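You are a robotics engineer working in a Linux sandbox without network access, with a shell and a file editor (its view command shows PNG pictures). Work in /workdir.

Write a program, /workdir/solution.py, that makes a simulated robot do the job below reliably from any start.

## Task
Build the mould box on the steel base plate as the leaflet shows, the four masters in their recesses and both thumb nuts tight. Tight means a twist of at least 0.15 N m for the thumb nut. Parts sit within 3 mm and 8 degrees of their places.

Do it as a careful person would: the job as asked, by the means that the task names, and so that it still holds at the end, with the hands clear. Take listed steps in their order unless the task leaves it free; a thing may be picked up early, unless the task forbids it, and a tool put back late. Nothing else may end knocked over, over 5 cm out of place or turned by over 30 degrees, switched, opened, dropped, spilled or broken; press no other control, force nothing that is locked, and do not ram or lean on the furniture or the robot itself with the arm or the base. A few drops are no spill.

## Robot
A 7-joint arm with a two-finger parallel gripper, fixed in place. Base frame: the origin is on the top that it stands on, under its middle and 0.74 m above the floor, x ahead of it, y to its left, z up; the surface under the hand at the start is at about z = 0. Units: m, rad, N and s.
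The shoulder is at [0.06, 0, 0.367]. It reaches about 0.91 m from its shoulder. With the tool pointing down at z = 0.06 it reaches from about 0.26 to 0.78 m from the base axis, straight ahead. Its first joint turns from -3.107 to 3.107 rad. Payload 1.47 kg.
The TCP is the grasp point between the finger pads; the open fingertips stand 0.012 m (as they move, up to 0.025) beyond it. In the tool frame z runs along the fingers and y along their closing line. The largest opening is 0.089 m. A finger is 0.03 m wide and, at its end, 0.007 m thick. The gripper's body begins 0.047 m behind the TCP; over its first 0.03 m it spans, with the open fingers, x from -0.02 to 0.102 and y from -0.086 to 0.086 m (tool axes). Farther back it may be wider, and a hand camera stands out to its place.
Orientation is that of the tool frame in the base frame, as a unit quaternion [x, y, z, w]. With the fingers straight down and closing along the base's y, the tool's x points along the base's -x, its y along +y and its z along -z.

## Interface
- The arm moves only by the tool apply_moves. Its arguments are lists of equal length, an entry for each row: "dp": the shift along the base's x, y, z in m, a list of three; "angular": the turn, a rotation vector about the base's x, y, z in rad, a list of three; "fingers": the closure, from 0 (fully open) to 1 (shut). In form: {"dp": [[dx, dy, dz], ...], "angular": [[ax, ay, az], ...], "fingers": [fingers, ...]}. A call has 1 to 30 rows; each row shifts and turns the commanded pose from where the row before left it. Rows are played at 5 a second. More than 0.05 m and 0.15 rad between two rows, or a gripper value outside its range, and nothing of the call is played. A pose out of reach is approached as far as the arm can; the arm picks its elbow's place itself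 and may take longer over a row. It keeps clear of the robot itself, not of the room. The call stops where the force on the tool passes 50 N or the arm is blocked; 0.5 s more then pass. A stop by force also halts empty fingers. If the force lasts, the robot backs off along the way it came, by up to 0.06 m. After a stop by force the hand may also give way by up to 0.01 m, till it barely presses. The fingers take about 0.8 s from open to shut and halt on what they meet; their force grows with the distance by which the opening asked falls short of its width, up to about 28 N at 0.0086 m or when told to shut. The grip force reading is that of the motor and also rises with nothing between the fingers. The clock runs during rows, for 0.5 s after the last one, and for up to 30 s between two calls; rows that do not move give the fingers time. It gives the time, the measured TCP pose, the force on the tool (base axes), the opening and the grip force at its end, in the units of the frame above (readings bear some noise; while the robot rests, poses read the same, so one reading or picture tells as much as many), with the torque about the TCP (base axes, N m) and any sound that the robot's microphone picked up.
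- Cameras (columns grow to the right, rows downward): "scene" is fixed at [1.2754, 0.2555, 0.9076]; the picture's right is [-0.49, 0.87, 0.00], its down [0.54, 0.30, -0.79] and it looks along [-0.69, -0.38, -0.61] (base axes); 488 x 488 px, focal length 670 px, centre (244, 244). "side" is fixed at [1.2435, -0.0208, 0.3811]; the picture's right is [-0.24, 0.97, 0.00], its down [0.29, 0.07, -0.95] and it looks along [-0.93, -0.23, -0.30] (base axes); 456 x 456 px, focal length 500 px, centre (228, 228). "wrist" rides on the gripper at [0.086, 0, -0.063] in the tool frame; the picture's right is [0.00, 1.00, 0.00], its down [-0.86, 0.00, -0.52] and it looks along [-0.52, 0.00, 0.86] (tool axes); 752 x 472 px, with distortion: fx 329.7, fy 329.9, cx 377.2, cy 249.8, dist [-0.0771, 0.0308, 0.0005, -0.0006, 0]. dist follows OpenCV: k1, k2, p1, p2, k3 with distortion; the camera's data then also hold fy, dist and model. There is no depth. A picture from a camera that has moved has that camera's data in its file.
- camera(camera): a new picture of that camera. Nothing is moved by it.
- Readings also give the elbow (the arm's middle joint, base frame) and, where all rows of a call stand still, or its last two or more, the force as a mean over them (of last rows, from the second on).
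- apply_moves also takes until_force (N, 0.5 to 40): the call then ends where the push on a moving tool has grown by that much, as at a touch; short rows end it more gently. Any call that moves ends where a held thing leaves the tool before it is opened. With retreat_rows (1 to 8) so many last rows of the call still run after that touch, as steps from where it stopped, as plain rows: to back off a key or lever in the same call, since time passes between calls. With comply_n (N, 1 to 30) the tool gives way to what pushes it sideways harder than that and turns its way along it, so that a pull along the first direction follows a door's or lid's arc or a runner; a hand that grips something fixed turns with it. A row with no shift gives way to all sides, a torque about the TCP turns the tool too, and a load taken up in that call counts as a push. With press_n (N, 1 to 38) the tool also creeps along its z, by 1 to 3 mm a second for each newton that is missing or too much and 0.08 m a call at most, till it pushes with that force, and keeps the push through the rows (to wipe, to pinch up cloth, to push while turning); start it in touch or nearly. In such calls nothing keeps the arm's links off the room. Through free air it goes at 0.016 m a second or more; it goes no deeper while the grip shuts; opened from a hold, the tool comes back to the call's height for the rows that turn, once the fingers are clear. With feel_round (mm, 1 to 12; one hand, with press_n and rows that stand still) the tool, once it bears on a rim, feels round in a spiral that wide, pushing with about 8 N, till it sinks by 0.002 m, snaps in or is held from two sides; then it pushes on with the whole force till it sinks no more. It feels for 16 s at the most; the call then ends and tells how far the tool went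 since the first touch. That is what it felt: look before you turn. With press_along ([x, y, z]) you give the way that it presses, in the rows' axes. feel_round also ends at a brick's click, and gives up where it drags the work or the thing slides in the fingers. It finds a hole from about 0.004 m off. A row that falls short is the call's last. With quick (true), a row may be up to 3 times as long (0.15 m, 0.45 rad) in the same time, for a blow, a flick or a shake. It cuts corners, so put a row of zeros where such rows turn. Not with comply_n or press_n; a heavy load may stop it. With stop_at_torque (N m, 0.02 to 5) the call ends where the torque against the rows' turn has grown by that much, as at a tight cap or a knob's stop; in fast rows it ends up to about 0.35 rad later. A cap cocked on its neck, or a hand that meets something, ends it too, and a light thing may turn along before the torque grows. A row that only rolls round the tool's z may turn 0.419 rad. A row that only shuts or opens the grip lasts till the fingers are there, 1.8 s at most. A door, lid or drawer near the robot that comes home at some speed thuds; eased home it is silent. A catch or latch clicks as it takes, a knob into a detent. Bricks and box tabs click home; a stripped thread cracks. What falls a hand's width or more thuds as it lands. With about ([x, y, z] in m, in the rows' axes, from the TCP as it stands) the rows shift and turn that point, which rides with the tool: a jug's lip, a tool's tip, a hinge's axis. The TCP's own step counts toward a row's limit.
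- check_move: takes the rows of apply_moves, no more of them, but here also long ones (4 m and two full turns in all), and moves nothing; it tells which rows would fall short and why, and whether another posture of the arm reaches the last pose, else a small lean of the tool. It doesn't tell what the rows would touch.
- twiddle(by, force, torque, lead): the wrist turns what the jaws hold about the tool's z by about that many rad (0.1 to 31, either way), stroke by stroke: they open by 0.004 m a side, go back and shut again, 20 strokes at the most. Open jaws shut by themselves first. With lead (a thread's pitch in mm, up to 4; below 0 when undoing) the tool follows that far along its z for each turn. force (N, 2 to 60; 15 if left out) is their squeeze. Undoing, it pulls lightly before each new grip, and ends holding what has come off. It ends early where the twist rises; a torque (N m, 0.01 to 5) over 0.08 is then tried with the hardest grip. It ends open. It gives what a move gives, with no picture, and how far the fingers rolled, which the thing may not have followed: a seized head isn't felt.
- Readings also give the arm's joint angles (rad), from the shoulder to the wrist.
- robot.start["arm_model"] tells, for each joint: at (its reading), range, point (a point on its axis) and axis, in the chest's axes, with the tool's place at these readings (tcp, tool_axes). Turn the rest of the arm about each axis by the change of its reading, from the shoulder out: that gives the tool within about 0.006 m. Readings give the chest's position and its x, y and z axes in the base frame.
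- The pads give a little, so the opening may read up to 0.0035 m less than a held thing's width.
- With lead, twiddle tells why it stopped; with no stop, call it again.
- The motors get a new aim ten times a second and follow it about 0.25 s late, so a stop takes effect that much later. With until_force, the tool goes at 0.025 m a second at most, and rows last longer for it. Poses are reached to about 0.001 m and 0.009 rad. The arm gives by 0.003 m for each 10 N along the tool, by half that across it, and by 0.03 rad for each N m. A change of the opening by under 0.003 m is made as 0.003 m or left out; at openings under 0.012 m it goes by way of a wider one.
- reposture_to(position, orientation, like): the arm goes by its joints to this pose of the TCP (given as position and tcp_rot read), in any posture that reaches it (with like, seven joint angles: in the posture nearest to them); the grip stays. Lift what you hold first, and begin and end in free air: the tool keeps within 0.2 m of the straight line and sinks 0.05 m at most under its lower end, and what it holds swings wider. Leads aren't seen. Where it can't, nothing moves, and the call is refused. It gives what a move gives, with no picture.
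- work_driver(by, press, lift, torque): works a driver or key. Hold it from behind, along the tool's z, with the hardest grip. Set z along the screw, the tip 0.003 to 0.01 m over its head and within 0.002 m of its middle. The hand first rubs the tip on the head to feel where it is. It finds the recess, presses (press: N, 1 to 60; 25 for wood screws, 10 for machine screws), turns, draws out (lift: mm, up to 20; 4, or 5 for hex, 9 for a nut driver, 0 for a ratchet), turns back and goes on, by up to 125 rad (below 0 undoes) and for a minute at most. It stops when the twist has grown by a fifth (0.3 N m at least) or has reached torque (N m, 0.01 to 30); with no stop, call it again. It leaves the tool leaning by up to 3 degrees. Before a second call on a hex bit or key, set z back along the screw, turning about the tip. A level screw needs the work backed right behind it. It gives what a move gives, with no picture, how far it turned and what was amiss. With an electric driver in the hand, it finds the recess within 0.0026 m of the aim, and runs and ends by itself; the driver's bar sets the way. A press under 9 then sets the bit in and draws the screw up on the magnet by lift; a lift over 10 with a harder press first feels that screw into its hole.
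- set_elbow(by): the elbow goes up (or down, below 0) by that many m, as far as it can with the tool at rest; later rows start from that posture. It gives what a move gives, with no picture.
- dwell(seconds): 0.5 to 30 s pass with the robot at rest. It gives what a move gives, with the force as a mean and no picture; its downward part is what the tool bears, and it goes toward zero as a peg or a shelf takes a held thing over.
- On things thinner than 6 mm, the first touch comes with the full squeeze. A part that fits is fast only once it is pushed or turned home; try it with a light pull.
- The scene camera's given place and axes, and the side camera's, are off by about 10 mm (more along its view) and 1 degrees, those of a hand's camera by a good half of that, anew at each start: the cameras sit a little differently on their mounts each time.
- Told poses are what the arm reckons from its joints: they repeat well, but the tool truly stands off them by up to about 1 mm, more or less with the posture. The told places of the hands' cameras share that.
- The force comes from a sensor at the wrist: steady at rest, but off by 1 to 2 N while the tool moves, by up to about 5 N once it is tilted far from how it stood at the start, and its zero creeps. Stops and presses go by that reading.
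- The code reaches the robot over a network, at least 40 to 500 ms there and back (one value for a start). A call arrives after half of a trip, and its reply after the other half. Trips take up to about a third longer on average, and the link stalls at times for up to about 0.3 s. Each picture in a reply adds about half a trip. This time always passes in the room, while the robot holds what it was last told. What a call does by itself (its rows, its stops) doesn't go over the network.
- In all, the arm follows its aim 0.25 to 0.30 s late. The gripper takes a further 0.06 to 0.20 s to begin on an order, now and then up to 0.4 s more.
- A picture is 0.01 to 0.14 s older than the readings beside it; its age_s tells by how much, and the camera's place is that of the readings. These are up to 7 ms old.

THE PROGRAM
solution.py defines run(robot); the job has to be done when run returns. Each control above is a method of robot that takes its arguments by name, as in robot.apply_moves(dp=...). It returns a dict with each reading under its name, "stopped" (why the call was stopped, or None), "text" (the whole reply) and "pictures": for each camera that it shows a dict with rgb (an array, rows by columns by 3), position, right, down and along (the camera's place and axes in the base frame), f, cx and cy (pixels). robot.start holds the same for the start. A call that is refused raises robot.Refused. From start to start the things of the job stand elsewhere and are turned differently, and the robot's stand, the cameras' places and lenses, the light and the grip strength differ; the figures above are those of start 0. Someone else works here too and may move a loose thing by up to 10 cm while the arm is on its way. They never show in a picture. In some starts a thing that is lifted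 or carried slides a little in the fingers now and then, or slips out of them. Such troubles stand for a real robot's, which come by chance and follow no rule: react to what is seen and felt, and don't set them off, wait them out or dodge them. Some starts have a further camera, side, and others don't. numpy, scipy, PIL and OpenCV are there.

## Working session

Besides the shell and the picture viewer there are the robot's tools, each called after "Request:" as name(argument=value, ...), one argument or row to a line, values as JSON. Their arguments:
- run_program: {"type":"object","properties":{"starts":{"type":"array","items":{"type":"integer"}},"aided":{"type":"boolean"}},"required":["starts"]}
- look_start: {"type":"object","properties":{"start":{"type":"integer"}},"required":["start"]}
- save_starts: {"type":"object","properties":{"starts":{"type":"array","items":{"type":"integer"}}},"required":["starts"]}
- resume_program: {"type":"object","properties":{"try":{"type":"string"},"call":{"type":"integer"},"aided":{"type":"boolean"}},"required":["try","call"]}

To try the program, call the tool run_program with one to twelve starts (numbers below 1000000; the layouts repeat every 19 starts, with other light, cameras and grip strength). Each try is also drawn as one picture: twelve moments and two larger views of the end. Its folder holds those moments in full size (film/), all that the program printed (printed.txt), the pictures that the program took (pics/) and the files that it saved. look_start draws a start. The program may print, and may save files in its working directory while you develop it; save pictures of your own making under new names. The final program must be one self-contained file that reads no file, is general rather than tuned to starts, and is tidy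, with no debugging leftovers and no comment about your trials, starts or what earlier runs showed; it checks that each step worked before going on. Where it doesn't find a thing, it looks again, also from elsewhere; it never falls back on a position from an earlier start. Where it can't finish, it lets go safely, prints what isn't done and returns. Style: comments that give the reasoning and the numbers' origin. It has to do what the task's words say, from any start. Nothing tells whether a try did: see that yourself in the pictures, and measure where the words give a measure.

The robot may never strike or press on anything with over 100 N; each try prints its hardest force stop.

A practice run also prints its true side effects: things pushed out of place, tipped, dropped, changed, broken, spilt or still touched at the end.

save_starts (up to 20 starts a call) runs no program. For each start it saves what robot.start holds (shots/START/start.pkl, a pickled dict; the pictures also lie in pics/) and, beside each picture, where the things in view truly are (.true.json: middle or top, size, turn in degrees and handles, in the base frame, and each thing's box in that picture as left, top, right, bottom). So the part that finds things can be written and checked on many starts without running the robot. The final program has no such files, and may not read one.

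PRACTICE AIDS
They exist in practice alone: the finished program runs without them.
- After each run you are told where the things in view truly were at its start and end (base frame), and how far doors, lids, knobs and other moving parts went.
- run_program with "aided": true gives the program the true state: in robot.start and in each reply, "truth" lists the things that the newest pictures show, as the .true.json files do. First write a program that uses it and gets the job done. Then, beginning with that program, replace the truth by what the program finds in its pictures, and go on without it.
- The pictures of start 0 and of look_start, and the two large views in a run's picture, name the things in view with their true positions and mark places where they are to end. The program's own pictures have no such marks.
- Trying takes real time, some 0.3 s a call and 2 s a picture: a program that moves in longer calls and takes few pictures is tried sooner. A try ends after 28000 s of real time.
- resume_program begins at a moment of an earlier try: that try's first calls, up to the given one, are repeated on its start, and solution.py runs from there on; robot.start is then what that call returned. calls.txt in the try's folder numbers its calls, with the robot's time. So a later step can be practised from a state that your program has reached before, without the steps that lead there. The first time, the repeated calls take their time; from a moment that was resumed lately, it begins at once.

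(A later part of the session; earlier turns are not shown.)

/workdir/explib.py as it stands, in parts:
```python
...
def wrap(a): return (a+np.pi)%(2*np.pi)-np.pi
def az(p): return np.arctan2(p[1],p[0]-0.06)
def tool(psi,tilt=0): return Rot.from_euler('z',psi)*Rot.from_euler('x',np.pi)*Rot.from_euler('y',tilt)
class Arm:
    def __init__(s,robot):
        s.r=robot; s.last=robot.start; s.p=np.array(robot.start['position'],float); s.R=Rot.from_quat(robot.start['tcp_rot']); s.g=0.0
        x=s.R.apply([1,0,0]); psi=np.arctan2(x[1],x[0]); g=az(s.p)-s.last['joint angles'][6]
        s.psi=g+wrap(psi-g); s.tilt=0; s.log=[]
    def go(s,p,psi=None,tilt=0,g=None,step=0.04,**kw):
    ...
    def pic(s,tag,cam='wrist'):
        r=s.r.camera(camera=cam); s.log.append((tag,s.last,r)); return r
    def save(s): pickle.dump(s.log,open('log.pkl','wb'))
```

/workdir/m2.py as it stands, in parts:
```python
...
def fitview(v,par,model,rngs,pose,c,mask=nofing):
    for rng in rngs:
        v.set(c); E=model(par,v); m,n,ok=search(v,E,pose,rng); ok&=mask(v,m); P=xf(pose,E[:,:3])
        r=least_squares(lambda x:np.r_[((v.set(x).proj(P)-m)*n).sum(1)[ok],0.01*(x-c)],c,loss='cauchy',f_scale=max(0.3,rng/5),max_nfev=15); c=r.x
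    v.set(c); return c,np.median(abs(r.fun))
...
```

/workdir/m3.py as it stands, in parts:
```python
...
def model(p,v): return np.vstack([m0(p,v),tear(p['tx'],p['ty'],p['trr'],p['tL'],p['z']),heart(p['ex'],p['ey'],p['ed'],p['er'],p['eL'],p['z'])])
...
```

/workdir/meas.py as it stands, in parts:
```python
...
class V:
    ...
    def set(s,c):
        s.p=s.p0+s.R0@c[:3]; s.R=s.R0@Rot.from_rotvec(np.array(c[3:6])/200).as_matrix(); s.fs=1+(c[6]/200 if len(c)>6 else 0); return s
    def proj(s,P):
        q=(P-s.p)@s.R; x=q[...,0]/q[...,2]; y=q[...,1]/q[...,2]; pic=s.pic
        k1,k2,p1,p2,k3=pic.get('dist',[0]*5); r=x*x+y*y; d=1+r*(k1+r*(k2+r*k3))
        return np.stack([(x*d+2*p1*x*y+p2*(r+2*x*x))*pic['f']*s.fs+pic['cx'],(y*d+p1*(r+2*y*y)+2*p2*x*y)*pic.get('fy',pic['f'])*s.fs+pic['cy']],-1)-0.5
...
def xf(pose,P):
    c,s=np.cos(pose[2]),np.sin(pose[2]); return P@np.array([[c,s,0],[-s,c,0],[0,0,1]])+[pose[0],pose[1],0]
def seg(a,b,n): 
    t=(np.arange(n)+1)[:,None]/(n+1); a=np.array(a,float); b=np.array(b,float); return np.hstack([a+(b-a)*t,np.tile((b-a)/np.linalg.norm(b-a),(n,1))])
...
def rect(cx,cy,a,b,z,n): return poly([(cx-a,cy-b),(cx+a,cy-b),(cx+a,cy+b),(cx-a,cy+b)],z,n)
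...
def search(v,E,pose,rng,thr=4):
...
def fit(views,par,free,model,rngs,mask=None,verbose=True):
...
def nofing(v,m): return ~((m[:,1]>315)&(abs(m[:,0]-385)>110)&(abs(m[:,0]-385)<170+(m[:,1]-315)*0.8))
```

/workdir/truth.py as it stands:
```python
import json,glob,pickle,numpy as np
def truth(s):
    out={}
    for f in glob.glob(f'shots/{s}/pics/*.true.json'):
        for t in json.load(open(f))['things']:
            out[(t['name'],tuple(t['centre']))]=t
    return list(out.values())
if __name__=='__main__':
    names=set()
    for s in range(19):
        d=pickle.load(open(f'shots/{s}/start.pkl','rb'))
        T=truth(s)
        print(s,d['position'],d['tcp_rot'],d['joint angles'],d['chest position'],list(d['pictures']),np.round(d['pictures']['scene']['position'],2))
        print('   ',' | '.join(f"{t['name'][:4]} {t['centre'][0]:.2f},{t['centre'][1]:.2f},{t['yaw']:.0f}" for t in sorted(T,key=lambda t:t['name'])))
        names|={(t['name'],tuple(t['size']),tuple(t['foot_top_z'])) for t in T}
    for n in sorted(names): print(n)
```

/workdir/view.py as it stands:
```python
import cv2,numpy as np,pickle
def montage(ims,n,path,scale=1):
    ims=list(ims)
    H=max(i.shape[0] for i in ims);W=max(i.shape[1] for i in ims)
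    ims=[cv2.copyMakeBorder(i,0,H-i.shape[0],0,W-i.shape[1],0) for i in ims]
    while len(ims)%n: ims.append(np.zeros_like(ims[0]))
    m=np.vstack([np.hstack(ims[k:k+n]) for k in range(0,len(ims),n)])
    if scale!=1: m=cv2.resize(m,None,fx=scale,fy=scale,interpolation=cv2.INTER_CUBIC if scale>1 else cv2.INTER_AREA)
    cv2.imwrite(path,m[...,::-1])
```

View /workdir/pics/a.png

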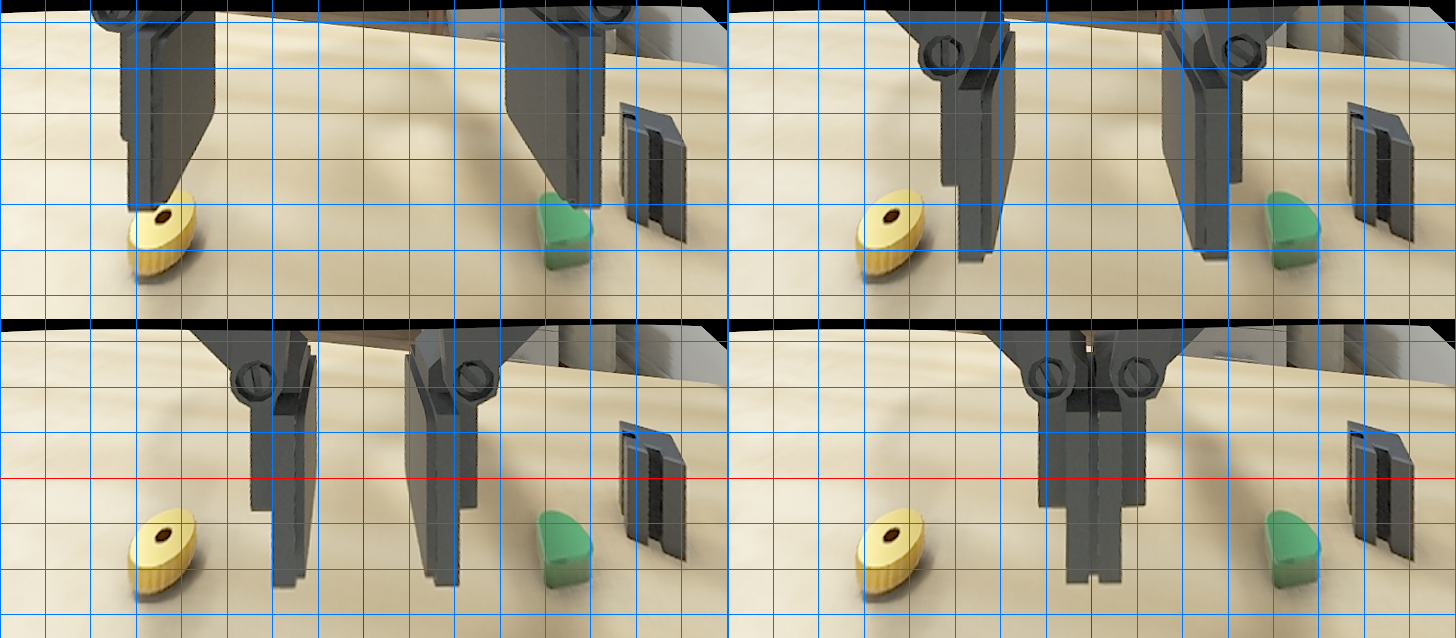

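```bash
cd /workdir && cat >> explib.py <<'E'
from scipy.optimize import least_squares
class Kin:
    def __init__(s,m):
        s.at=np.array(m['at']); s.pt=np.array(m['point'])+[0,0,0.367]; s.ax=np.array(m['axis']); s.p=np.array(m['tcp'])+[0,0,0.367]; s.R=np.array(m['tool_axes']).T; s.rng=np.array(m['range'])
    def fk(s,q):
        p=s.p; R=s.R; Ms=Rot.from_rotvec(s.ax*(q-s.at)[:,None]).as_matrix()
        for i in range(6,-1,-1): p=Ms[i]@(p-s.pt[i])+s.pt[i]; R=Ms[i]@R
        return p,R
    def ik(s,p,R):
        x=R.as_matrix()[:,0]; a=az(p); q0=np.array([a,0.5,0,2.0,0,0.64,-wrap(np.arctan2(x[1],x[0])-a)])
        def f(q):
            pp,RR=s.fk(q); return np.r_[(pp-p)*1000,Rot.from_matrix(RR@R.as_matrix().T).as_rotvec()*200,q[2]*1]
        r=least_squares(f,np.clip(q0,s.rng[:,0]+.01,s.rng[:,1]-.01),bounds=s.rng.T,max_nfev=60); return r.x,np.abs(r.fun[:6]).max()
E
cat > solution.py <<'E'
import sys; sys.path.insert(0,'/workdir')
from explib import *
np.set_printoptions(suppress=True,linewidth=200)
def run(robot):
    a=Arm(robot); D=np.radians; K=Kin(robot.start['arm_model'])
    def rep(tag,r,p,R): print(tag,'err',np.round((np.array(r['position'])-p)*1000,1),np.round(np.degrees((Rot.from_quat(r['tcp_rot'])*R.inv()).as_rotvec()),2),r['stopped'],r['joint angles'],r['force'],r['time_s'])
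    def jump(p,psi,tilt=0):
        p=np.array(p,float); R=tool(D(psi),D(tilt)); q,e=K.ik(p,R)
        try: r=robot.reposture_to(position=list(p),orientation=list(R.as_quat()),like=list(q))
        except robot.Refused as x: print('refused',p,psi,tilt,q.round(2),round(e,1),x); return None
        print('like',q.round(3),round(e,2)); rep('jump',r,p,R); a.p=p;a.R=R;a.psi=az(p)+wrap(D(psi)-az(p));a.tilt=D(tilt);a.last=r; return r
    c=np.array([0.374,-0.275,0])
    for psi,off in ((-180,(0.03,0)),(-90,(0,0.03)),(0,(-0.03,0.02)),(90,(0.02,-0.02)),(90,(-0.04,0.0)),(90,(0.05,0.03))):
        r=jump(c+[*off,0.1],psi); a.pic('plate')
    print(r['text'])
    p=a.p.copy(); R=a.R
    def step(d,w=(0,0,0),n=1,tag='s'):
        a.last=r=robot.apply_moves(dp=[list(np.array(d)/1000)]+[[0,0,0]]*(n-1),angular=[list(D(w))]+[[0,0,0]]*(n-1),fingers=[a.g]*n); rep(f'step {d} {w}',r,p,R); a.pic((tag,d,w))
    step([0,0,0]); step([0,0,0],n=5)
    for d in (0.3,0.3,0.3,0.3,-0.3,-0.3,-0.3,-0.3): step([d,0,0])
    for d in (0.5,0.5,0.5,-0.5,-0.5,-0.5): step([0,d,0])
    for d in (0.3,0.3,0.3,-0.3,-0.3,-0.3): step([0,0,0],[0,0,d])
    for d in (-20,20,-20,20): step([0,0,d])
    jump([0.4,-0.05,0.1],90)
    for g,z0 in ((0.72,0.04),(1.0,0.04),(0.0,0.03)):
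        a.go([0.4,-0.05,z0],g=g); robot.dwell(seconds=1)
        r=robot.apply_moves(dp=[[0,0,-0.001]]*25,angular=[[0,0,0]]*25,fingers=[g]*25,until_force=4); print(r['text'][:420])
        r=robot.apply_moves(dp=[[0,0,0]]*3,angular=[[0,0,0]]*3,fingers=[g]*3); print(r['position'],r['force'])
        r=robot.apply_moves(dp=[[0,0,0.02]],angular=[[0,0,0]],fingers=[g]); print(r['position'],r['force'])
        jump([0.4,-0.05,0.08],90)
    for p,psi,t in (([0.26,0,0.08],90,0),([0.24,0,0.08],90,0),([0.22,0,0.08],0,0),([0.22,0,0.08],0,10),([0.22,0,0.08],0,-10),([0.22,0,0.08],0,-20),([0.6,0,0.1],0,0),([0.77,0,0.08],0,0),([0.79,0,0.08],0,0),([0.82,0,0.08],0,15),([0.88,0,0.08],0,40),([0.88,0,0.1],180,-40)):
        if jump(p,psi,t):
            print(robot.check_move(dp=[[0,0,-0.055]],angular=[[0,0,0]],fingers=[0])['text'][:400])
    a.save()
E
```

```text
(no output)
```

Request:
run_program(
  starts=[2],
)

```text
start 2: the program ran to its end; ended at 120 s after 101 calls; force stops 0; side effects: none; picture: runs/004_start2/film.png
truly, at the start (base frame, m): ring master middle [0.459, -0.175, 0.006], turned -178.0 degrees; hexagon master middle [0.368, -0.119, 0.006], turned -67.0 degrees; teardrop master middle [0.302, -0.013, 0.006], turned -142.0 degrees; heart master middle [0.471, -0.128, 0.006], turned -61.0 degrees; corner post middle [0.256, 0.011, 0.022], turned 108.0 degrees; corner post middle [0.286, -0.152, 0.022], turned -37.0 degrees; corner post middle [0.304, -0.394, 0.022], turned 135.0 degrees; corner post middle [0.375, -0.386, 0.022], turned -47.0 degrees; long wall middle [0.166, -0.382, 0.024], turned -178.0 degrees; long wall middle [0.167, -0.412, 0.024], turned -178.0 degrees; short wall middle [0.164, -0.322, 0.024], turned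 -178.0 degrees; short wall middle [0.165, -0.352, 0.024], turned -178.0 degrees; clamp frame middle [0.578, -0.303, 0.004], turned 82.0 degrees; thumb nut middle [0.468, -0.051, 0.008], turned 165.0 degrees; thumb nut middle [0.204, -0.211, 0.008], turned 42.0 degrees; moulding base plate middle [0.374, -0.275, 0.033], turned 180.0 degrees
truly, at the end (base frame, m): ring master middle [0.459, -0.175, 0.006], turned -178.0 degrees; hexagon master middle [0.368, -0.119, 0.006], turned -67.0 degrees; teardrop master middle [0.212, 0.012, 0.006], turned 143.0 degrees; heart master middle [0.471, -0.128, 0.006], turned -61.0 degrees; corner post middle [0.243, 0.031, 0.022], turned 81.0 degrees; corner post middle [0.286, -0.152, 0.022], turned -37.0 degrees; corner post middle [0.304, -0.394, 0.022], turned 135.0 degrees; corner post middle [0.375, -0.386, 0.022], turned -47.0 degrees; long wall middle [0.166, -0.382, 0.024], turned -178.0 degrees; long wall middle [0.167, -0.412, 0.024], turned -178.0 degrees; short wall middle [0.164, -0.322, 0.024], turned -178.0 degrees; short wall middle [0.165, -0.352, 0.024], turned -178.0 degrees; clamp frame middle [0.578, -0.303, 0.004], turned 82.0 degrees; thumb nut middle [0.468, -0.051, 0.008], turned 165.0 degrees; thumb nut middle [0.204, -0.211, 0.008], turned 42.0 degrees; blue bead middle [0.795, -0.17, 0.006], turned -65.0 degrees
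0.8]
wrist_torque: [-0.02, -0.01, 0.0]
gripper_width: 0.0888
grasp_force: 0.6
joint angles: [-0.155, 0.463, -0.002, 2.641, -0.073, 0.038, -1.655]
elbow: [0.2349, -0.0278, 0.606]
joints allow a turn about the tool's z of: [5.76, -2.269]
chest position: [0.0001, -0.0, 0.367]
chest axes: [[1.0, 0.0, 0.0], [0.0, 1.0,
[0.4002, -0.0495, 0.0196] [0.1, -0.1, 0.8]
[0.3994, -0.0498, 0.0396] [0.4, 0.2, -0.2]
like [-0.146  0.214  0.     2.696  0.     0.232 -1.717] 0.0
jump err [-0.5 -0.4  0.1] [-0.24  0.08  0.  ] None [-0.201, 0.213, 0.044, 2.697, -0.059, 0.234, -1.672] [0.5, -0.1, -0.1] 96.7
refused [0.26 0.   0.08] 90 0 [-2.35  1.98  1.14  3.08 -2.02  1.95 -0.84] 0.1 it found no way there; nothing moved
refused [0.24 0.   0.08] 90 0 [-2.51  1.94  1.04  3.16 -2.09  1.95 -0.93] 0.0 it found no way there; nothing moved
refused [0.22 0.   0.08] 0 0 [-2.29  0.6   1.58  3.16 -1.58  0.6   0.88] 0.8 it found no way there; nothing moved
refused [0.22 0.   0.08] 0 10 [-2.36  0.33  1.6   3.16 -2.14  0.25  1.35] 0.1 it found no way there; nothing moved
refused [0.22 0.   0.08] 0 -10 [-2.34  2.06  1.17  3.06 -1.87  2.15  0.78] 0.0 it found no way there; nothing moved
like [-1.852  0.943  1.424  2.909 -1.224  1.143  0.835] 0.01
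jump err [-0.1 -0.2 -0.1] [-0.04  0.17 -0.23] None [-1.854, 0.956, 1.422, 2.908, -1.227, 1.155, 0.84] [0.2, 0.4, -0.2] 103.1
every row is in reach
like [-0.     0.58   0.     1.952  0.     0.609 -0.   ] 0.0
jump err [ 0.3 -0.3  0.2] [ 0.23 -0.11 -0.11] None [-0.003, 0.579, 0.002, 1.953, 0.005, 0.607, -0.003] [0.4, 0.4, -0.1] 106.8
every row is in reach
like [-0.     1.234  0.     0.81   0.     1.097 -0.   ] 0.0
jump err [-0.4 -0.1 -0.3] [ 0.23 -0.   -0.11] None [-0.002, 1.23, 0.002, 0.817, 0.002, 1.094, 0.0] [0.1, 0.0, 0.1] 109.6
every row is in reach
refused [0.79 0.   0.08] 0 0 [ 0.    1.46 -0.    0.4   0.    1.27 -0.  ] 3.2 it found no way there; nothing moved
like [-0.     1.216  0.     0.928  0.     0.735 -0.   ] 0.0
jump err [ 0.  -0.3  0.5] [ 0.    0.07 -0.  ] None [0.0, 1.218, 0.0, 0.923, 0.0, 0.742, 0.0] [0.0, -0.1, 0.3] 111.8
every row is in reach
like [-0.     1.311  0.     0.993  0.001  0.14  -0.   ] 0.0
jump err [-0.1 -0.1  0.1] [-0.11  0.01 -0.04] None [0.0, 1.311, -0.002, 0.991, 0.0, 0.14, 0.0] [-0.3, 0.1, 1.2] 114.0
every row is in reach
like [ 0.034  1.255 -0.045  1.037  0.132  0.153  3.054] 0.0
jump err [ 0.3 -0.4 -0.4] [-0.15  0.01  0.07] None [0.051, 1.258, -0.068, 1.033, 0.192, 0.157, 3.014] [0.1, 0.1, 0.8] 118.9
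every row is in reach
```

```bash
cd /workdir && head -c 11000 runs/004_start2/printed.txt | grep -v "^like\|^chest\|^elbow\|^tcp_rot\|^joint" | cut -c1-190
```

```text
jump err [ 0.  -0.2 -0.6] [0.23 0.34 0.11] None [-0.635, 0.353, -0.037, 2.351, 0.028, 0.445, 2.445] [0.1, 0.4, 0.1] 1.7
jump err [ 0.3 -0.4 -0.2] [-0.32 -0.    0.16] None [-0.651, 0.255, -0.01, 2.513, -0.002, 0.37, 0.909] [0.0, -0.1, 0.4] 5.1
jump err [ 0.1  0.4 -0.3] [ 0.    0.11 -0.  ] None [-0.747, 0.22, 0.016, 2.569, -0.014, 0.354, -0.721] [0.0, 0.2, -0.1] 8.6
jump err [ 0.2  0.1 -0.2] [-0.    0.    0.16] None [-0.737, 0.361, 0.014, 2.337, -0.012, 0.445, -2.285] [0.3, 0.3, -0.1] 12.0
jump err [ 0.2 -0.2  0.2] [-0.08 -0.08  0.  ] None [-0.794, 0.232, 0.007, 2.548, -0.005, 0.36, -2.354] [0.3, 0.0, 0.1] 13.9
jump err [-0.1 -0.2  0.2] [0. 0. 0.] None [-0.597, 0.346, 0.003, 2.361, -0.005, 0.436, -2.159] [0.1, 0.1, 0.2] 16.0
time_s: 16.0
position: [0.4239, -0.2452, 0.1002]
force: [0.1, 0.1, 0.2]
wrist_torque: [-0.02, 0.02, 0.0]
gripper_width: 0.0888
grasp_force: 0.1
step [0, 0, 0] (0, 0, 0) err [0.  0.  0.2] [0. 0. 0.] None [-0.597, 0.346, 0.005, 2.361, -0.005, 0.435, -2.159] [0.2, 0.2, 0.2] 17.6
step [0, 0, 0] (0, 0, 0) err [0.  0.  0.2] [0. 0. 0.] None [-0.597, 0.346, 0.005, 2.361, -0.005, 0.435, -2.159] [0.1, 0.1, 0.2] 20.0
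step [0.3, 0, 0] (0, 0, 0) err [0.  0.  0.2] [0. 0. 0.] None [-0.597, 0.346, 0.005, 2.361, -0.005, 0.435, -2.159] [0.1, 0.2, 0.1] 21.7
step [0.3, 0, 0] (0, 0, 0) err [0.  0.  0.2] [0. 0. 0.] None [-0.597, 0.346, 0.005, 2.361, -0.005, 0.435, -2.159] [0.2, 0.2, 0.3] 23.4
step [0.3, 0, 0] (0, 0, 0) err [0.  0.  0.2] [0. 0. 0.] None [-0.597, 0.346, 0.005, 2.361, -0.005, 0.435, -2.159] [0.1, 0.2, 0.2] 25.0
step [0.3, 0, 0] (0, 0, 0) err [ 1.8  0.1 -0.1] [0. 0. 0.] None [-0.595, 0.347, 0.005, 2.358, -0.005, 0.436, -2.157] [0.2, 0.2, 0.1] 26.7
step [-0.3, 0, 0] (0, 0, 0) err [ 1.7  0.1 -0.1] [0. 0. 0.] None [-0.597, 0.347, 0.005, 2.358, -0.005, 0.436, -2.157] [0.2, 0.2, 0.2] 28.3
step [-0.3, 0, 0] (0, 0, 0) err [ 0.2 -0.4 -0.1] [0. 0. 0.] None [-0.599, 0.346, 0.005, 2.361, -0.005, 0.435, -2.159] [0.0, 0.2, 0.2] 30.0
step [-0.3, 0, 0] (0, 0, 0) err [ 0.3 -0.3 -0.1] [0. 0. 0.] None [-0.599, 0.346, 0.005, 2.361, -0.005, 0.435, -2.159] [0.1, 0.3, 0.1] 31.7
step [-0.3, 0, 0] (0, 0, 0) err [ 0.3 -0.3 -0.1] [0. 0. 0.] None [-0.599, 0.346, 0.005, 2.361, -0.005, 0.435, -2.159] [0.0, 0.3, 0.2] 33.3
step [0, 0.5, 0] (0, 0, 0) err [ 0.3 -0.3 -0.1] [0. 0. 0.] None [-0.599, 0.346, 0.005, 2.361, -0.005, 0.435, -2.159] [0.0, 0.3, 0.2] 35.0
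step [0, 0.5, 0] (0, 0, 0) err [ 0.   1.4 -0.1] [0. 0. 0.] None [-0.595, 0.344, 0.005, 2.365, -0.005, 0.433, -2.155] [-0.1, 0.3, 0.1] 36.6
step [0, 0.5, 0] (0, 0, 0) err [0.  1.2 0. ] [0. 0. 0.] None [-0.595, 0.344, 0.005, 2.365, -0.005, 0.433, -2.155] [0.0, 0.3, 0.1] 38.2
step [0, -0.5, 0] (0, 0, 0) err [0.  1.2 0. ] [0. 0. 0.] None [-0.595, 0.344, 0.005, 2.365, -0.005, 0.433, -2.155] [-0.1, 0.3, 0.1] 39.9
step [0, -0.5, 0] (0, 0, 0) err [-0.4  0.3  0. ] [0. 0. 0.] None [-0.599, 0.344, 0.005, 2.365, -0.005, 0.433, -2.159] [0.1, 0.3, -0.2] 41.6
step [0, -0.5, 0] (0, 0, 0) err [ 0.3 -0.3 -0.3] [0. 0. 0.] None [-0.599, 0.346, 0.005, 2.361, -0.005, 0.435, -2.159] [0.1, 0.3, -0.3] 43.2
step [0, 0, 0] [0, 0, 0.3] err [ 0.2 -0.3 -0.3] [0. 0. 0.] None [-0.599, 0.346, 0.005, 2.361, -0.005, 0.435, -2.159] [0.1, 0.2, -0.2] 44.8
step [0, 0, 0] [0, 0, 0.3] err [ 0.2 -0.3 -0.4] [-0.    0.    0.49] None [-0.6, 0.346, 0.007, 2.361, -0.007, 0.435, -2.166] [0.2, 0.2, -0.3] 46.5
step [0, 0, 0] [0, 0, 0.3] err [ 0.2 -0.3 -0.4] [-0.    0.    0.97] None [-0.602, 0.346, 0.009, 2.361, -0.009, 0.435, -2.175] [0.0, 0.2, -0.3] 48.2
step [0, 0, 0] [0, 0, -0.3] err [ 0.3 -0.3 -0.4] [-0.    0.    0.49] None [-0.6, 0.346, 0.007, 2.361, -0.007, 0.435, -2.166] [0.2, 0.3, -0.4] 49.8
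step [0, 0, 0] [0, 0, -0.3] err [ 0.3 -0.3 -0.4] [-0.    0.    0.49] None [-0.6, 0.346, 0.007, 2.361, -0.007, 0.435, -2.166] [0.2, 0.2, -0.3] 51.4
step [0, 0, 0] [0, 0, -0.3] err [ 0.3 -0.3 -0.5] [0. 0. 0.] None [-0.599, 0.347, 0.005, 2.361, -0.005, 0.435, -2.159] [0.2, 0.2, -0.4] 53.1
step [0, 0, -20] (0, 0, 0) err [ -0.2   0.  -20.2] [0.   0.16 0.  ] None [-0.599, 0.405, 0.007, 2.356, -0.007, 0.382, -2.157] [0.1, -0.3, 0.1] 54.8
step [0, 0, 20] (0, 0, 0) err [-0.3  0.2 -0.6] [0. 0. 0.] None [-0.602, 0.346, 0.009, 2.365, -0.009, 0.431, -2.157] [0.2, 0.0, 0.1] 56.4
step [0, 0, -20] (0, 0, 0) err [  0.1   0.2 -20. ] [0.   0.16 0.  ] None [-0.602, 0.403, 0.009, 2.356, -0.01, 0.382, -2.155] [0.1, 0.4, 0.1] 58.0
step [0, 0, 20] (0, 0, 0) err [-0.5  0.2 -0.3] [0. 0. 0.] None [-0.604, 0.344, 0.01, 2.365, -0.01, 0.433, -2.155] [0.1, 0.3, 0.1] 59.7
jump err [-0.6  0.5  0.1] [-0.16  0.    0.  ] None [-0.154, 0.133, 0.009, 2.707, -0.007, 0.302, -1.71] [0.3, 0.3, 0.3] 62.1
go [ 0.4  -0.05  0.04] 90 err [-0.3  0.2 -0.2] [0.08 0.24 0.  ] None [-0.157, 0.379, 0.007, 2.663, -0.019, 0.105, -1.702] 64.0
time_s: 70.4
position: [0.4008, -0.0497, 0.0253]
force: [-0.1, 0.2, 0.7]
wrist_torque: [-0.01, 0.05, -0.01]
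gripper_width: 0.0248
grasp_force: 0.1
[0.3996, -0.0498, 0.0253] [0.0, 0.1, 0.2]
[0.3996, -0.0502, 0.045] [0.2, 0.6, 0.4]
jump err [-0.2 -0.2 -0.5] [0. 0. 0.] None [-0.176, 0.215, 0.024, 2.697, -0.023, 0.232, -1.7] [0.3, 0.1, -0.1] 74.3
go [ 0.4  -0.05  0.04] 90 err [-0.1  0.   0. ] [ 0.    0.16 -0.16] None [-0.166, 0.379, 0.012, 2.665, -0.04, 0.099, -1.684] 76.0
time_s: 82.2
position: [0.4001, -0.0498, 0.0246]
force: [0.4, 0.0, 0.4]
wrist_torque: [0.0, 0.05, 0.01]
gripper_width: 0.0
grasp_force: 22.8
[0.3999, -0.0498, 0.0246] [0.2, 0.0, 0.3]
[0.3994, -0.0499, 0.0446] [0.2, 0.4, 0.2]
jump err [-0.4  0.   0.1] [ 0.    0.   -0.16] None [-0.194, 0.213, 0.04, 2.697, -0.037, 0.232, -1.688] [0.4, 0.4, -0.3] 86.3
go [ 0.4  -0.05  0.03] 90 err [ 1.  -0.2 -0.1] [-0.24  0.08  0.  ] None [-0.164, 0.421, 0.005, 2.649, -0.07, 0.073, -1.66] 87.6
time_s: 92.7
position: [0.4002, -0.0495, 0.0196]
force: [0.2, 0.1, 0.8]
wrist_torque: [-0.02, -0.01, 0.0]
gripper_width: 0.0888
grasp_force: 0.6
[0.4002, -0.0495, 0.0196] [0.1, -0.1, 0.8]
[0.3994, -0.0498, 0.0396] [0.4, 0.2, -0.2]
jump err [-0.5 -0.4  0.1] [-0.24  0.08  0.  ] None [-0.201, 0.213, 0.044, 2.697, -0.059, 0.234, -1.672] [0.5, -0.1, -0.1] 96.7
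refused [0.26 0.   0.08] 90 0 [-2.35  1.98  1.14  3.08 -2.02  1.95 -0.84] 0.1 it found no way there; nothing moved
refused [0.24 0.   0.08] 90 0 [-2.51  1.94  1.04  3.16 -2.09  1.95 -0.93] 0.0 it found no way there; nothing moved
refused [0.22 0.   0.08] 0 0 [-2.29  0.6   1.58  3.16 -1.58  0.6   0.88] 0.8 it found no way there; nothing moved
refused [0.22 0.   0.08] 0 10 [-2.36  0.33  1.6   3.16 -2.14  0.25  1.35] 0.1 it found no way there; nothing moved
refused [0.22 0.   0.08] 0 -10 [-2.34  2.06  1.17  3.06 -1.87  2.15  0.78] 0.0 it found no way there; nothing moved
jump err [-0.1 -0.2 -0.1] [-0.04  0.17 -0.23] None [-1.854, 0.956, 1.422, 2.908, -1.227, 1.155, 0.84] [0.2, 0.4, -0.2] 103.1
every row is in reach
jump err [ 0.3 -0.3  0.2] [ 0.23 -0.11 -0.11] None [-0.003, 0.579, 0.002, 1.953, 0.005, 0.607, -0.003] [0.4, 0.4, -0.1] 106.8
every row is in reach
jump err [-0.4 -0.1 -0.3] [ 0.23 -0.   -0.11] None [-0.002, 1.23, 0.002, 0.817, 0.002, 1.094, 0.0] [0.1, 0.0, 0.1] 109.6
every row is in reach
refused [0.79 0.   0.08] 0 0 [ 0.    1.46 -0.    0.4   0.    1.27 -0.  ] 3.2 it found no way there; nothing moved
jump err [ 0.  -0.3  0.5] [ 0.    0.07 -0.  ] None [0.0, 1.218, 0.0, 0.923, 0.0, 0.742, 0.0] [0.0, -0.1, 0.3] 111.8
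every row is in reach
jump err [-0.1 -0.1  0.1] [-0.11  0.01 -0.04] None [0.0, 1.311, -0.002, 0.991, 0.0, 0.14, 0.0] [-0.3, 0.1, 1.2] 114.0
every row is in reach
jump err [ 0.3 -0.4 -0.4] [-0.15  0.01  0.07] None [0.051, 1.258, -0.068, 1.033, 0.192, 0.157, 3.014] [0.1, 0.1, 0.8] 118.9
every row is in reach
```

View /workdir/runs/004_start2/film.png

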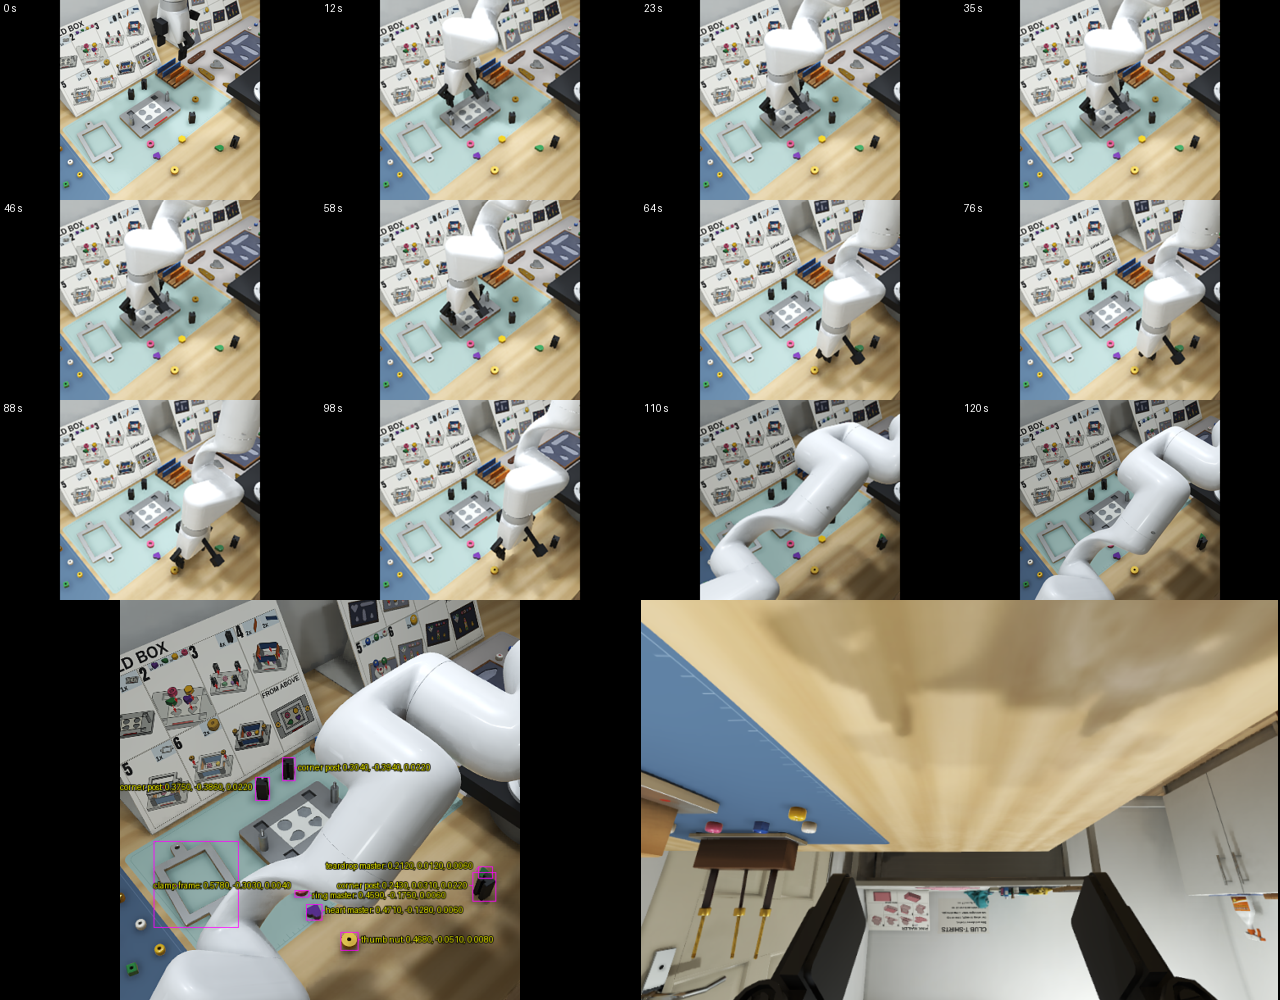

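```bash
cd /workdir && cat > m5.py <<'E'
from meas import *
from m3 import model,C
from m2 import fitview
np.set_printoptions(suppress=True,linewidth=200,precision=2)
par,cs=pickle.load(open('par3.pkl','rb'))
L=pickle.load(open('runs/004_start2/log.pkl','rb'))
Vs=[V(r['pictures']['wrist']) for t,l,r in L]
p=fit(Vs[:6],par,['x','y','a']+C,model,[6,4,3,2,2],nofing)
pose=(p['x'],p['y'],p['a']/100); c=np.array([p[k] for k in C])
for v in Vs[:6]: print(fitview(v,p,model,[3,2],pose,c))
def fit3(v):
    d=np.zeros(4); v.set(c); p0=v.p.copy(); R0=v.R.copy(); tcp=p0+np.array([0,-86,-63])
    def setd(d):
        M=Rot.from_rotvec([0,0,np.radians(d[3])]).as_matrix(); v.p=tcp+M@(p0-tcp)+d[:3]; v.R=M@R0; return v
    for rng in (3,2,2):
        setd(d); E=model(p,v); m,n,ok=search(v,E,pose,rng); ok&=nofing(v,m); P=xf(pose,E[:,:3])
        d=least_squares(lambda x:((setd(x).proj(P)-m)*n).sum(1)[ok],d,loss='cauchy',f_scale=0.3).x
    return d
cmd=np.zeros(4); ref=None
for (t,l,r),v in list(zip(L,Vs))[5:]:
    if t!='plate': cmd+=[*t[1],t[2][2]]
    yaw=np.degrees(np.arctan2(v.R0[1,0],v.R0[0,0]))
    tc=v.p0-v.R0@Rot.from_euler('ZYX',[90,0,-31.15],degrees=True).inv().as_matrix()@[86.2,0,-63]
    told=np.r_[tc,yaw]; d=fit3(v)
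    if ref is None: ref=np.array([424,-245,100,0])
    print('cmd',cmd,'read',np.array(l['position'])*1000-ref[:3],'camtold',told-ref,'seen',told+d-ref)
E
python3 m5.py; grep -A3 "^jump err \[-0.6  0.5" runs/004_start2/printed.txt | head -3
```

```text
n 2599 med 0.248 {'x': 374.46, 'y': -275.02, 'a': 314.17, 'c0': -3.6, 'c1': -1.48, 'c2': -3.58, 'c3': -1.91, 'c4': 0.37, 'c5': 0.83}
(array([-3.24, -1.07, -3.28, -1.52,  0.03,  0.4 ]), np.float64(0.23065937761660818))
(array([-3.76, -1.2 , -3.32, -1.37,  0.64,  0.93]), np.float64(0.19717191622122357))
(array([-3.83, -1.43, -3.54, -1.86,  0.51,  0.99]), np.float64(0.21265518010611154))
(array([-3.41, -1.5 , -3.72, -1.95,  0.19,  0.78]), np.float64(0.19121476716702546))
(array([-3.52, -1.67, -3.7 , -2.14,  0.31,  0.82]), np.float64(0.1962266248113701))
(array([-3.6 , -1.44, -3.46, -1.9 ,  0.29,  0.82]), np.float64(0.19937319923827573))
cmd [0. 0. 0. 0.] read [-0.1 -0.2  0.2] camtold [ 0.22 -0.28  0.07 -0.03] seen [ 0.15 -0.34  0.   -0.03]
cmd [0. 0. 0. 0.] read [0.  0.  0.2] camtold [ 0.12 -0.28 -0.03 -0.02] seen [ 0.02 -0.36 -0.1  -0.02]
cmd [0. 0. 0. 0.] read [0.  0.  0.2] camtold [ 0.12 -0.28 -0.03 -0.03] seen [ 0.03 -0.35 -0.09 -0.01]
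cmd [0.3 0.  0.  0. ] read [0.  0.  0.2] camtold [ 0.12 -0.28 -0.03 -0.03] seen [ 0.02 -0.37 -0.1  -0.02]
cmd [0.6 0.  0.  0. ] read [0.  0.  0.2] camtold [ 0.12 -0.28 -0.03 -0.02] seen [ 0.02 -0.37 -0.1  -0.02]
cmd [0.9 0.  0.  0. ] read [0.  0.  0.2] camtold [ 0.13 -0.28 -0.03 -0.03] seen [ 0.03 -0.37 -0.1  -0.01]
cmd [1.2 0.  0.  0. ] read [ 1.8  0.1 -0.1] camtold [ 1.22 -0.17 -0.34 -0.02] seen [ 1.43 -0.28 -0.19 -0.02]
cmd [0.9 0.  0.  0. ] read [ 1.7  0.1 -0.1] camtold [ 1.22 -0.18 -0.33 -0.02] seen [ 1.44 -0.28 -0.14 -0.02]
cmd [0.6 0.  0.  0. ] read [ 0.2 -0.4 -0.1] camtold [-0.27 -0.47 -0.04 -0.02] seen [ 0.05 -0.42 -0.14 -0.02]
cmd [0.3 0.  0.  0. ] read [ 0.3 -0.3 -0.1] camtold [-0.27 -0.37 -0.04 -0.01] seen [ 0.08 -0.38 -0.17 -0.01]
cmd [-0.  0.  0.  0.] read [ 0.3 -0.3 -0.1] camtold [-0.27 -0.47 -0.04 -0.02] seen [ 0.07 -0.39 -0.16 -0.01]
cmd [-0.   0.5  0.   0. ] read [ 0.3 -0.3 -0.1] camtold [-0.27 -0.37 -0.04 -0.01] seen [ 0.08 -0.39 -0.16 -0.01]
cmd [-0.  1.  0.  0.] read [ 0.   1.4 -0.1] camtold [-0.04  1.15 -0.07 -0.  ] seen [-0.02  0.89 -0.17 -0.07]
cmd [-0.   1.5  0.   0. ] read [0.  1.2 0. ] camtold [-0.04  1.05 -0.07 -0.  ] seen [-0.03  0.89 -0.22 -0.06]
cmd [-0.  1.  0.  0.] read [0.  1.2 0. ] camtold [-0.04  1.05 -0.07 -0.  ] seen [-0.04  0.88 -0.22 -0.06]
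cmd [-0.   0.5  0.   0. ] read [-0.4  0.3  0. ] camtold [-0.86  0.23 -0.44 -0.01] seen [-0.78  0.16 -0.31 -0.05]
cmd [-0.  0.  0.  0.] read [ 0.3 -0.3 -0.3] camtold [ 0.12 -0.35 -0.17 -0.02] seen [ 0.11 -0.44 -0.29 -0.01]
cmd [-0.   0.   0.   0.3] read [ 0.2 -0.3 -0.3] camtold [ 0.13 -0.35 -0.17 -0.02] seen [ 0.11 -0.44 -0.26 -0.01]
cmd [-0.   0.   0.   0.6] read [ 0.2 -0.3 -0.4] camtold [ 0.17 -0.37 -0.34  0.48] seen [ 0.11 -0.52 -0.37  0.48]
cmd [-0.   0.   0.   0.9] read [ 0.2 -0.3 -0.4] camtold [-0.07 -0.34 -0.26  0.98] seen [ 0.11 -0.52 -0.34  0.97]
cmd [-0.   0.   0.   0.6] read [ 0.3 -0.3 -0.4] camtold [-0.03 -0.45 -0.36  0.48] seen [ 0.11 -0.54 -0.44  0.46]
cmd [-0.   0.   0.   0.3] read [ 0.3 -0.3 -0.4] camtold [-0.03 -0.45 -0.36  0.48] seen [ 0.13 -0.55 -0.44  0.46]
cmd [-0.  0.  0. -0.] read [ 0.3 -0.3 -0.5] camtold [ 0.07 -0.48 -0.53 -0.  ] seen [ 0.11 -0.44 -0.4  -0.01]
cmd [ -0.   0. -20.  -0.] read [ -0.2   0.  -20.2] camtold [ -0.16   0.16 -20.19  -0.02] seen [ -0.24  -0.16 -20.29  -0.01]
cmd [-0.  0.  0. -0.] read [-0.3  0.2 -0.6] camtold [-0.15 -0.07 -0.54 -0.02] seen [-0.1  -0.15 -0.47 -0.05]
cmd [ -0.   0. -20.  -0.] read [  0.1   0.2 -20. ] camtold [ -0.19   0.04 -20.15  -0.04] seen [ -0.34  -0.05 -20.32  -0.01]
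cmd [-0.  0.  0. -0.] read [-0.5  0.2 -0.3] camtold [-0.36  0.04 -0.55 -0.03] seen [-0.29 -0.21 -0.4  -0.04]
jump err [-0.6  0.5  0.1] [-0.16  0.    0.  ] None [-0.154, 0.133, 0.009, 2.707, -0.007, 0.302, -1.71] [0.3, 0.3, 0.3] 62.1
go [ 0.4  -0.05  0.04] 90 err [-0.3  0.2 -0.2] [0.08 0.24 0.  ] None [-0.157, 0.379, 0.007, 2.663, -0.019, 0.105, -1.702] 64.0
time_s: 70.4
```

```bash
cd /workdir && cat > m6.py <<'E'
from meas import *
from explib import Kin,tool
from truth import truth
ims=[]
def box(c,s,yaw): 
    return np.vstack([rect(0,0,s[0]/2,s[1]/2,z,25) for z in (c[2]-s[2]/2,c[2]+s[2]/2)]),(c[0],c[1],np.radians(yaw))
for s,cam in ((6,'scene'),(6,'side'),(11,'scene'),(11,'side'),(5,'scene'),(3,'scene')):
    d=pickle.load(open(f'shots/{s}/start.pkl','rb')); v=V(d['pictures'][cam]); im=v.rgb.copy()
    E=[xf((0,0,0),rect(-40,0,160,110,z,25)[:,:3]) for z in (60,100)]
    pl=[t for t in truth(s) if 'base plate' in t['name']]
    pose=(pl[0]['centre'][0]*1000,pl[0]['centre'][1]*1000,np.radians(pl[0]['yaw'])) if pl else None
    if s==11: pose=(520,-225,np.pi)
    E+=[xf(pose,np.vstack([seg((x,168,0),(x,168+134,265),25) for x in (-210,210)]+[seg((-210,168,0),(210,168,0),30),seg((-210,302,265),(210,302,265),30)])[:,:3])]
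    E+=[xf(pose,rect(0,0,96,62,16,20)[:,:3])]
    for u in v.proj(np.vstack(E)): cv2.circle(im,(int(u[0]),int(u[1])),1,(255,0,0),-1)
    ims.append(im)
montage(ims,3,'pics/a.png')
K=Kin(d['arm_model'])
from scipy.optimize import least_squares
for z in (0.027,0.06,0.1,0.15,0.25):
  out=[]
  for t in (0,-10,-20):
    for r in np.arange(0.36,0.12,-0.005):
        R=tool(0,np.radians(t)).as_matrix()
        def f(x):
            p,RR=K.fk(np.array([0,x[0],0,x[1],0,x[2],0])); return np.r_[(p-[r,0,z])*1000,(RR-R)[:,2]*200]
        s=least_squares(f,[0.3,2.7,0.1])
        if s.x[1]>3.12 or abs(s.fun).max()>2: break
    out.append((t,round(r,3),s.x.round(2)))
  print(z,out)
E
python3 m6.py
```

```text
0.027 [(0, np.float64(0.245), array([ 0.36,  3.13, -0.35])), (-10, np.float64(0.21), array([ 0.28,  3.12, -0.09])), (-20, np.float64(0.165), array([0.27, 3.13, 0.1 ]))]
0.06 [(0, np.float64(0.265), array([ 0.09,  3.13, -0.08])), (-10, np.float64(0.225), array([0.02, 3.13, 0.17])), (-20, np.float64(0.18), array([0.  , 3.13, 0.36]))]
0.1 [(0, np.float64(0.28), array([-0.2 ,  3.12,  0.22])), (-10, np.float64(0.235), array([-0.27,  3.13,  0.46])), (-20, np.float64(0.19), array([-0.28,  3.13,  0.64]))]
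0.15 [(0, np.float64(0.275), array([-0.56,  3.13,  0.57])), (-10, np.float64(0.23), array([-0.62,  3.13,  0.81])), (-20, np.float64(0.185), array([-0.63,  3.13,  0.99]))]
0.25 [(0, np.float64(0.2), array([-1.45,  3.12,  1.47])), (-10, np.float64(0.13), array([-1.64,  3.12,  1.84])), (-20, np.float64(0.125), array([-1.33,  3.07,  1.76]))]
```

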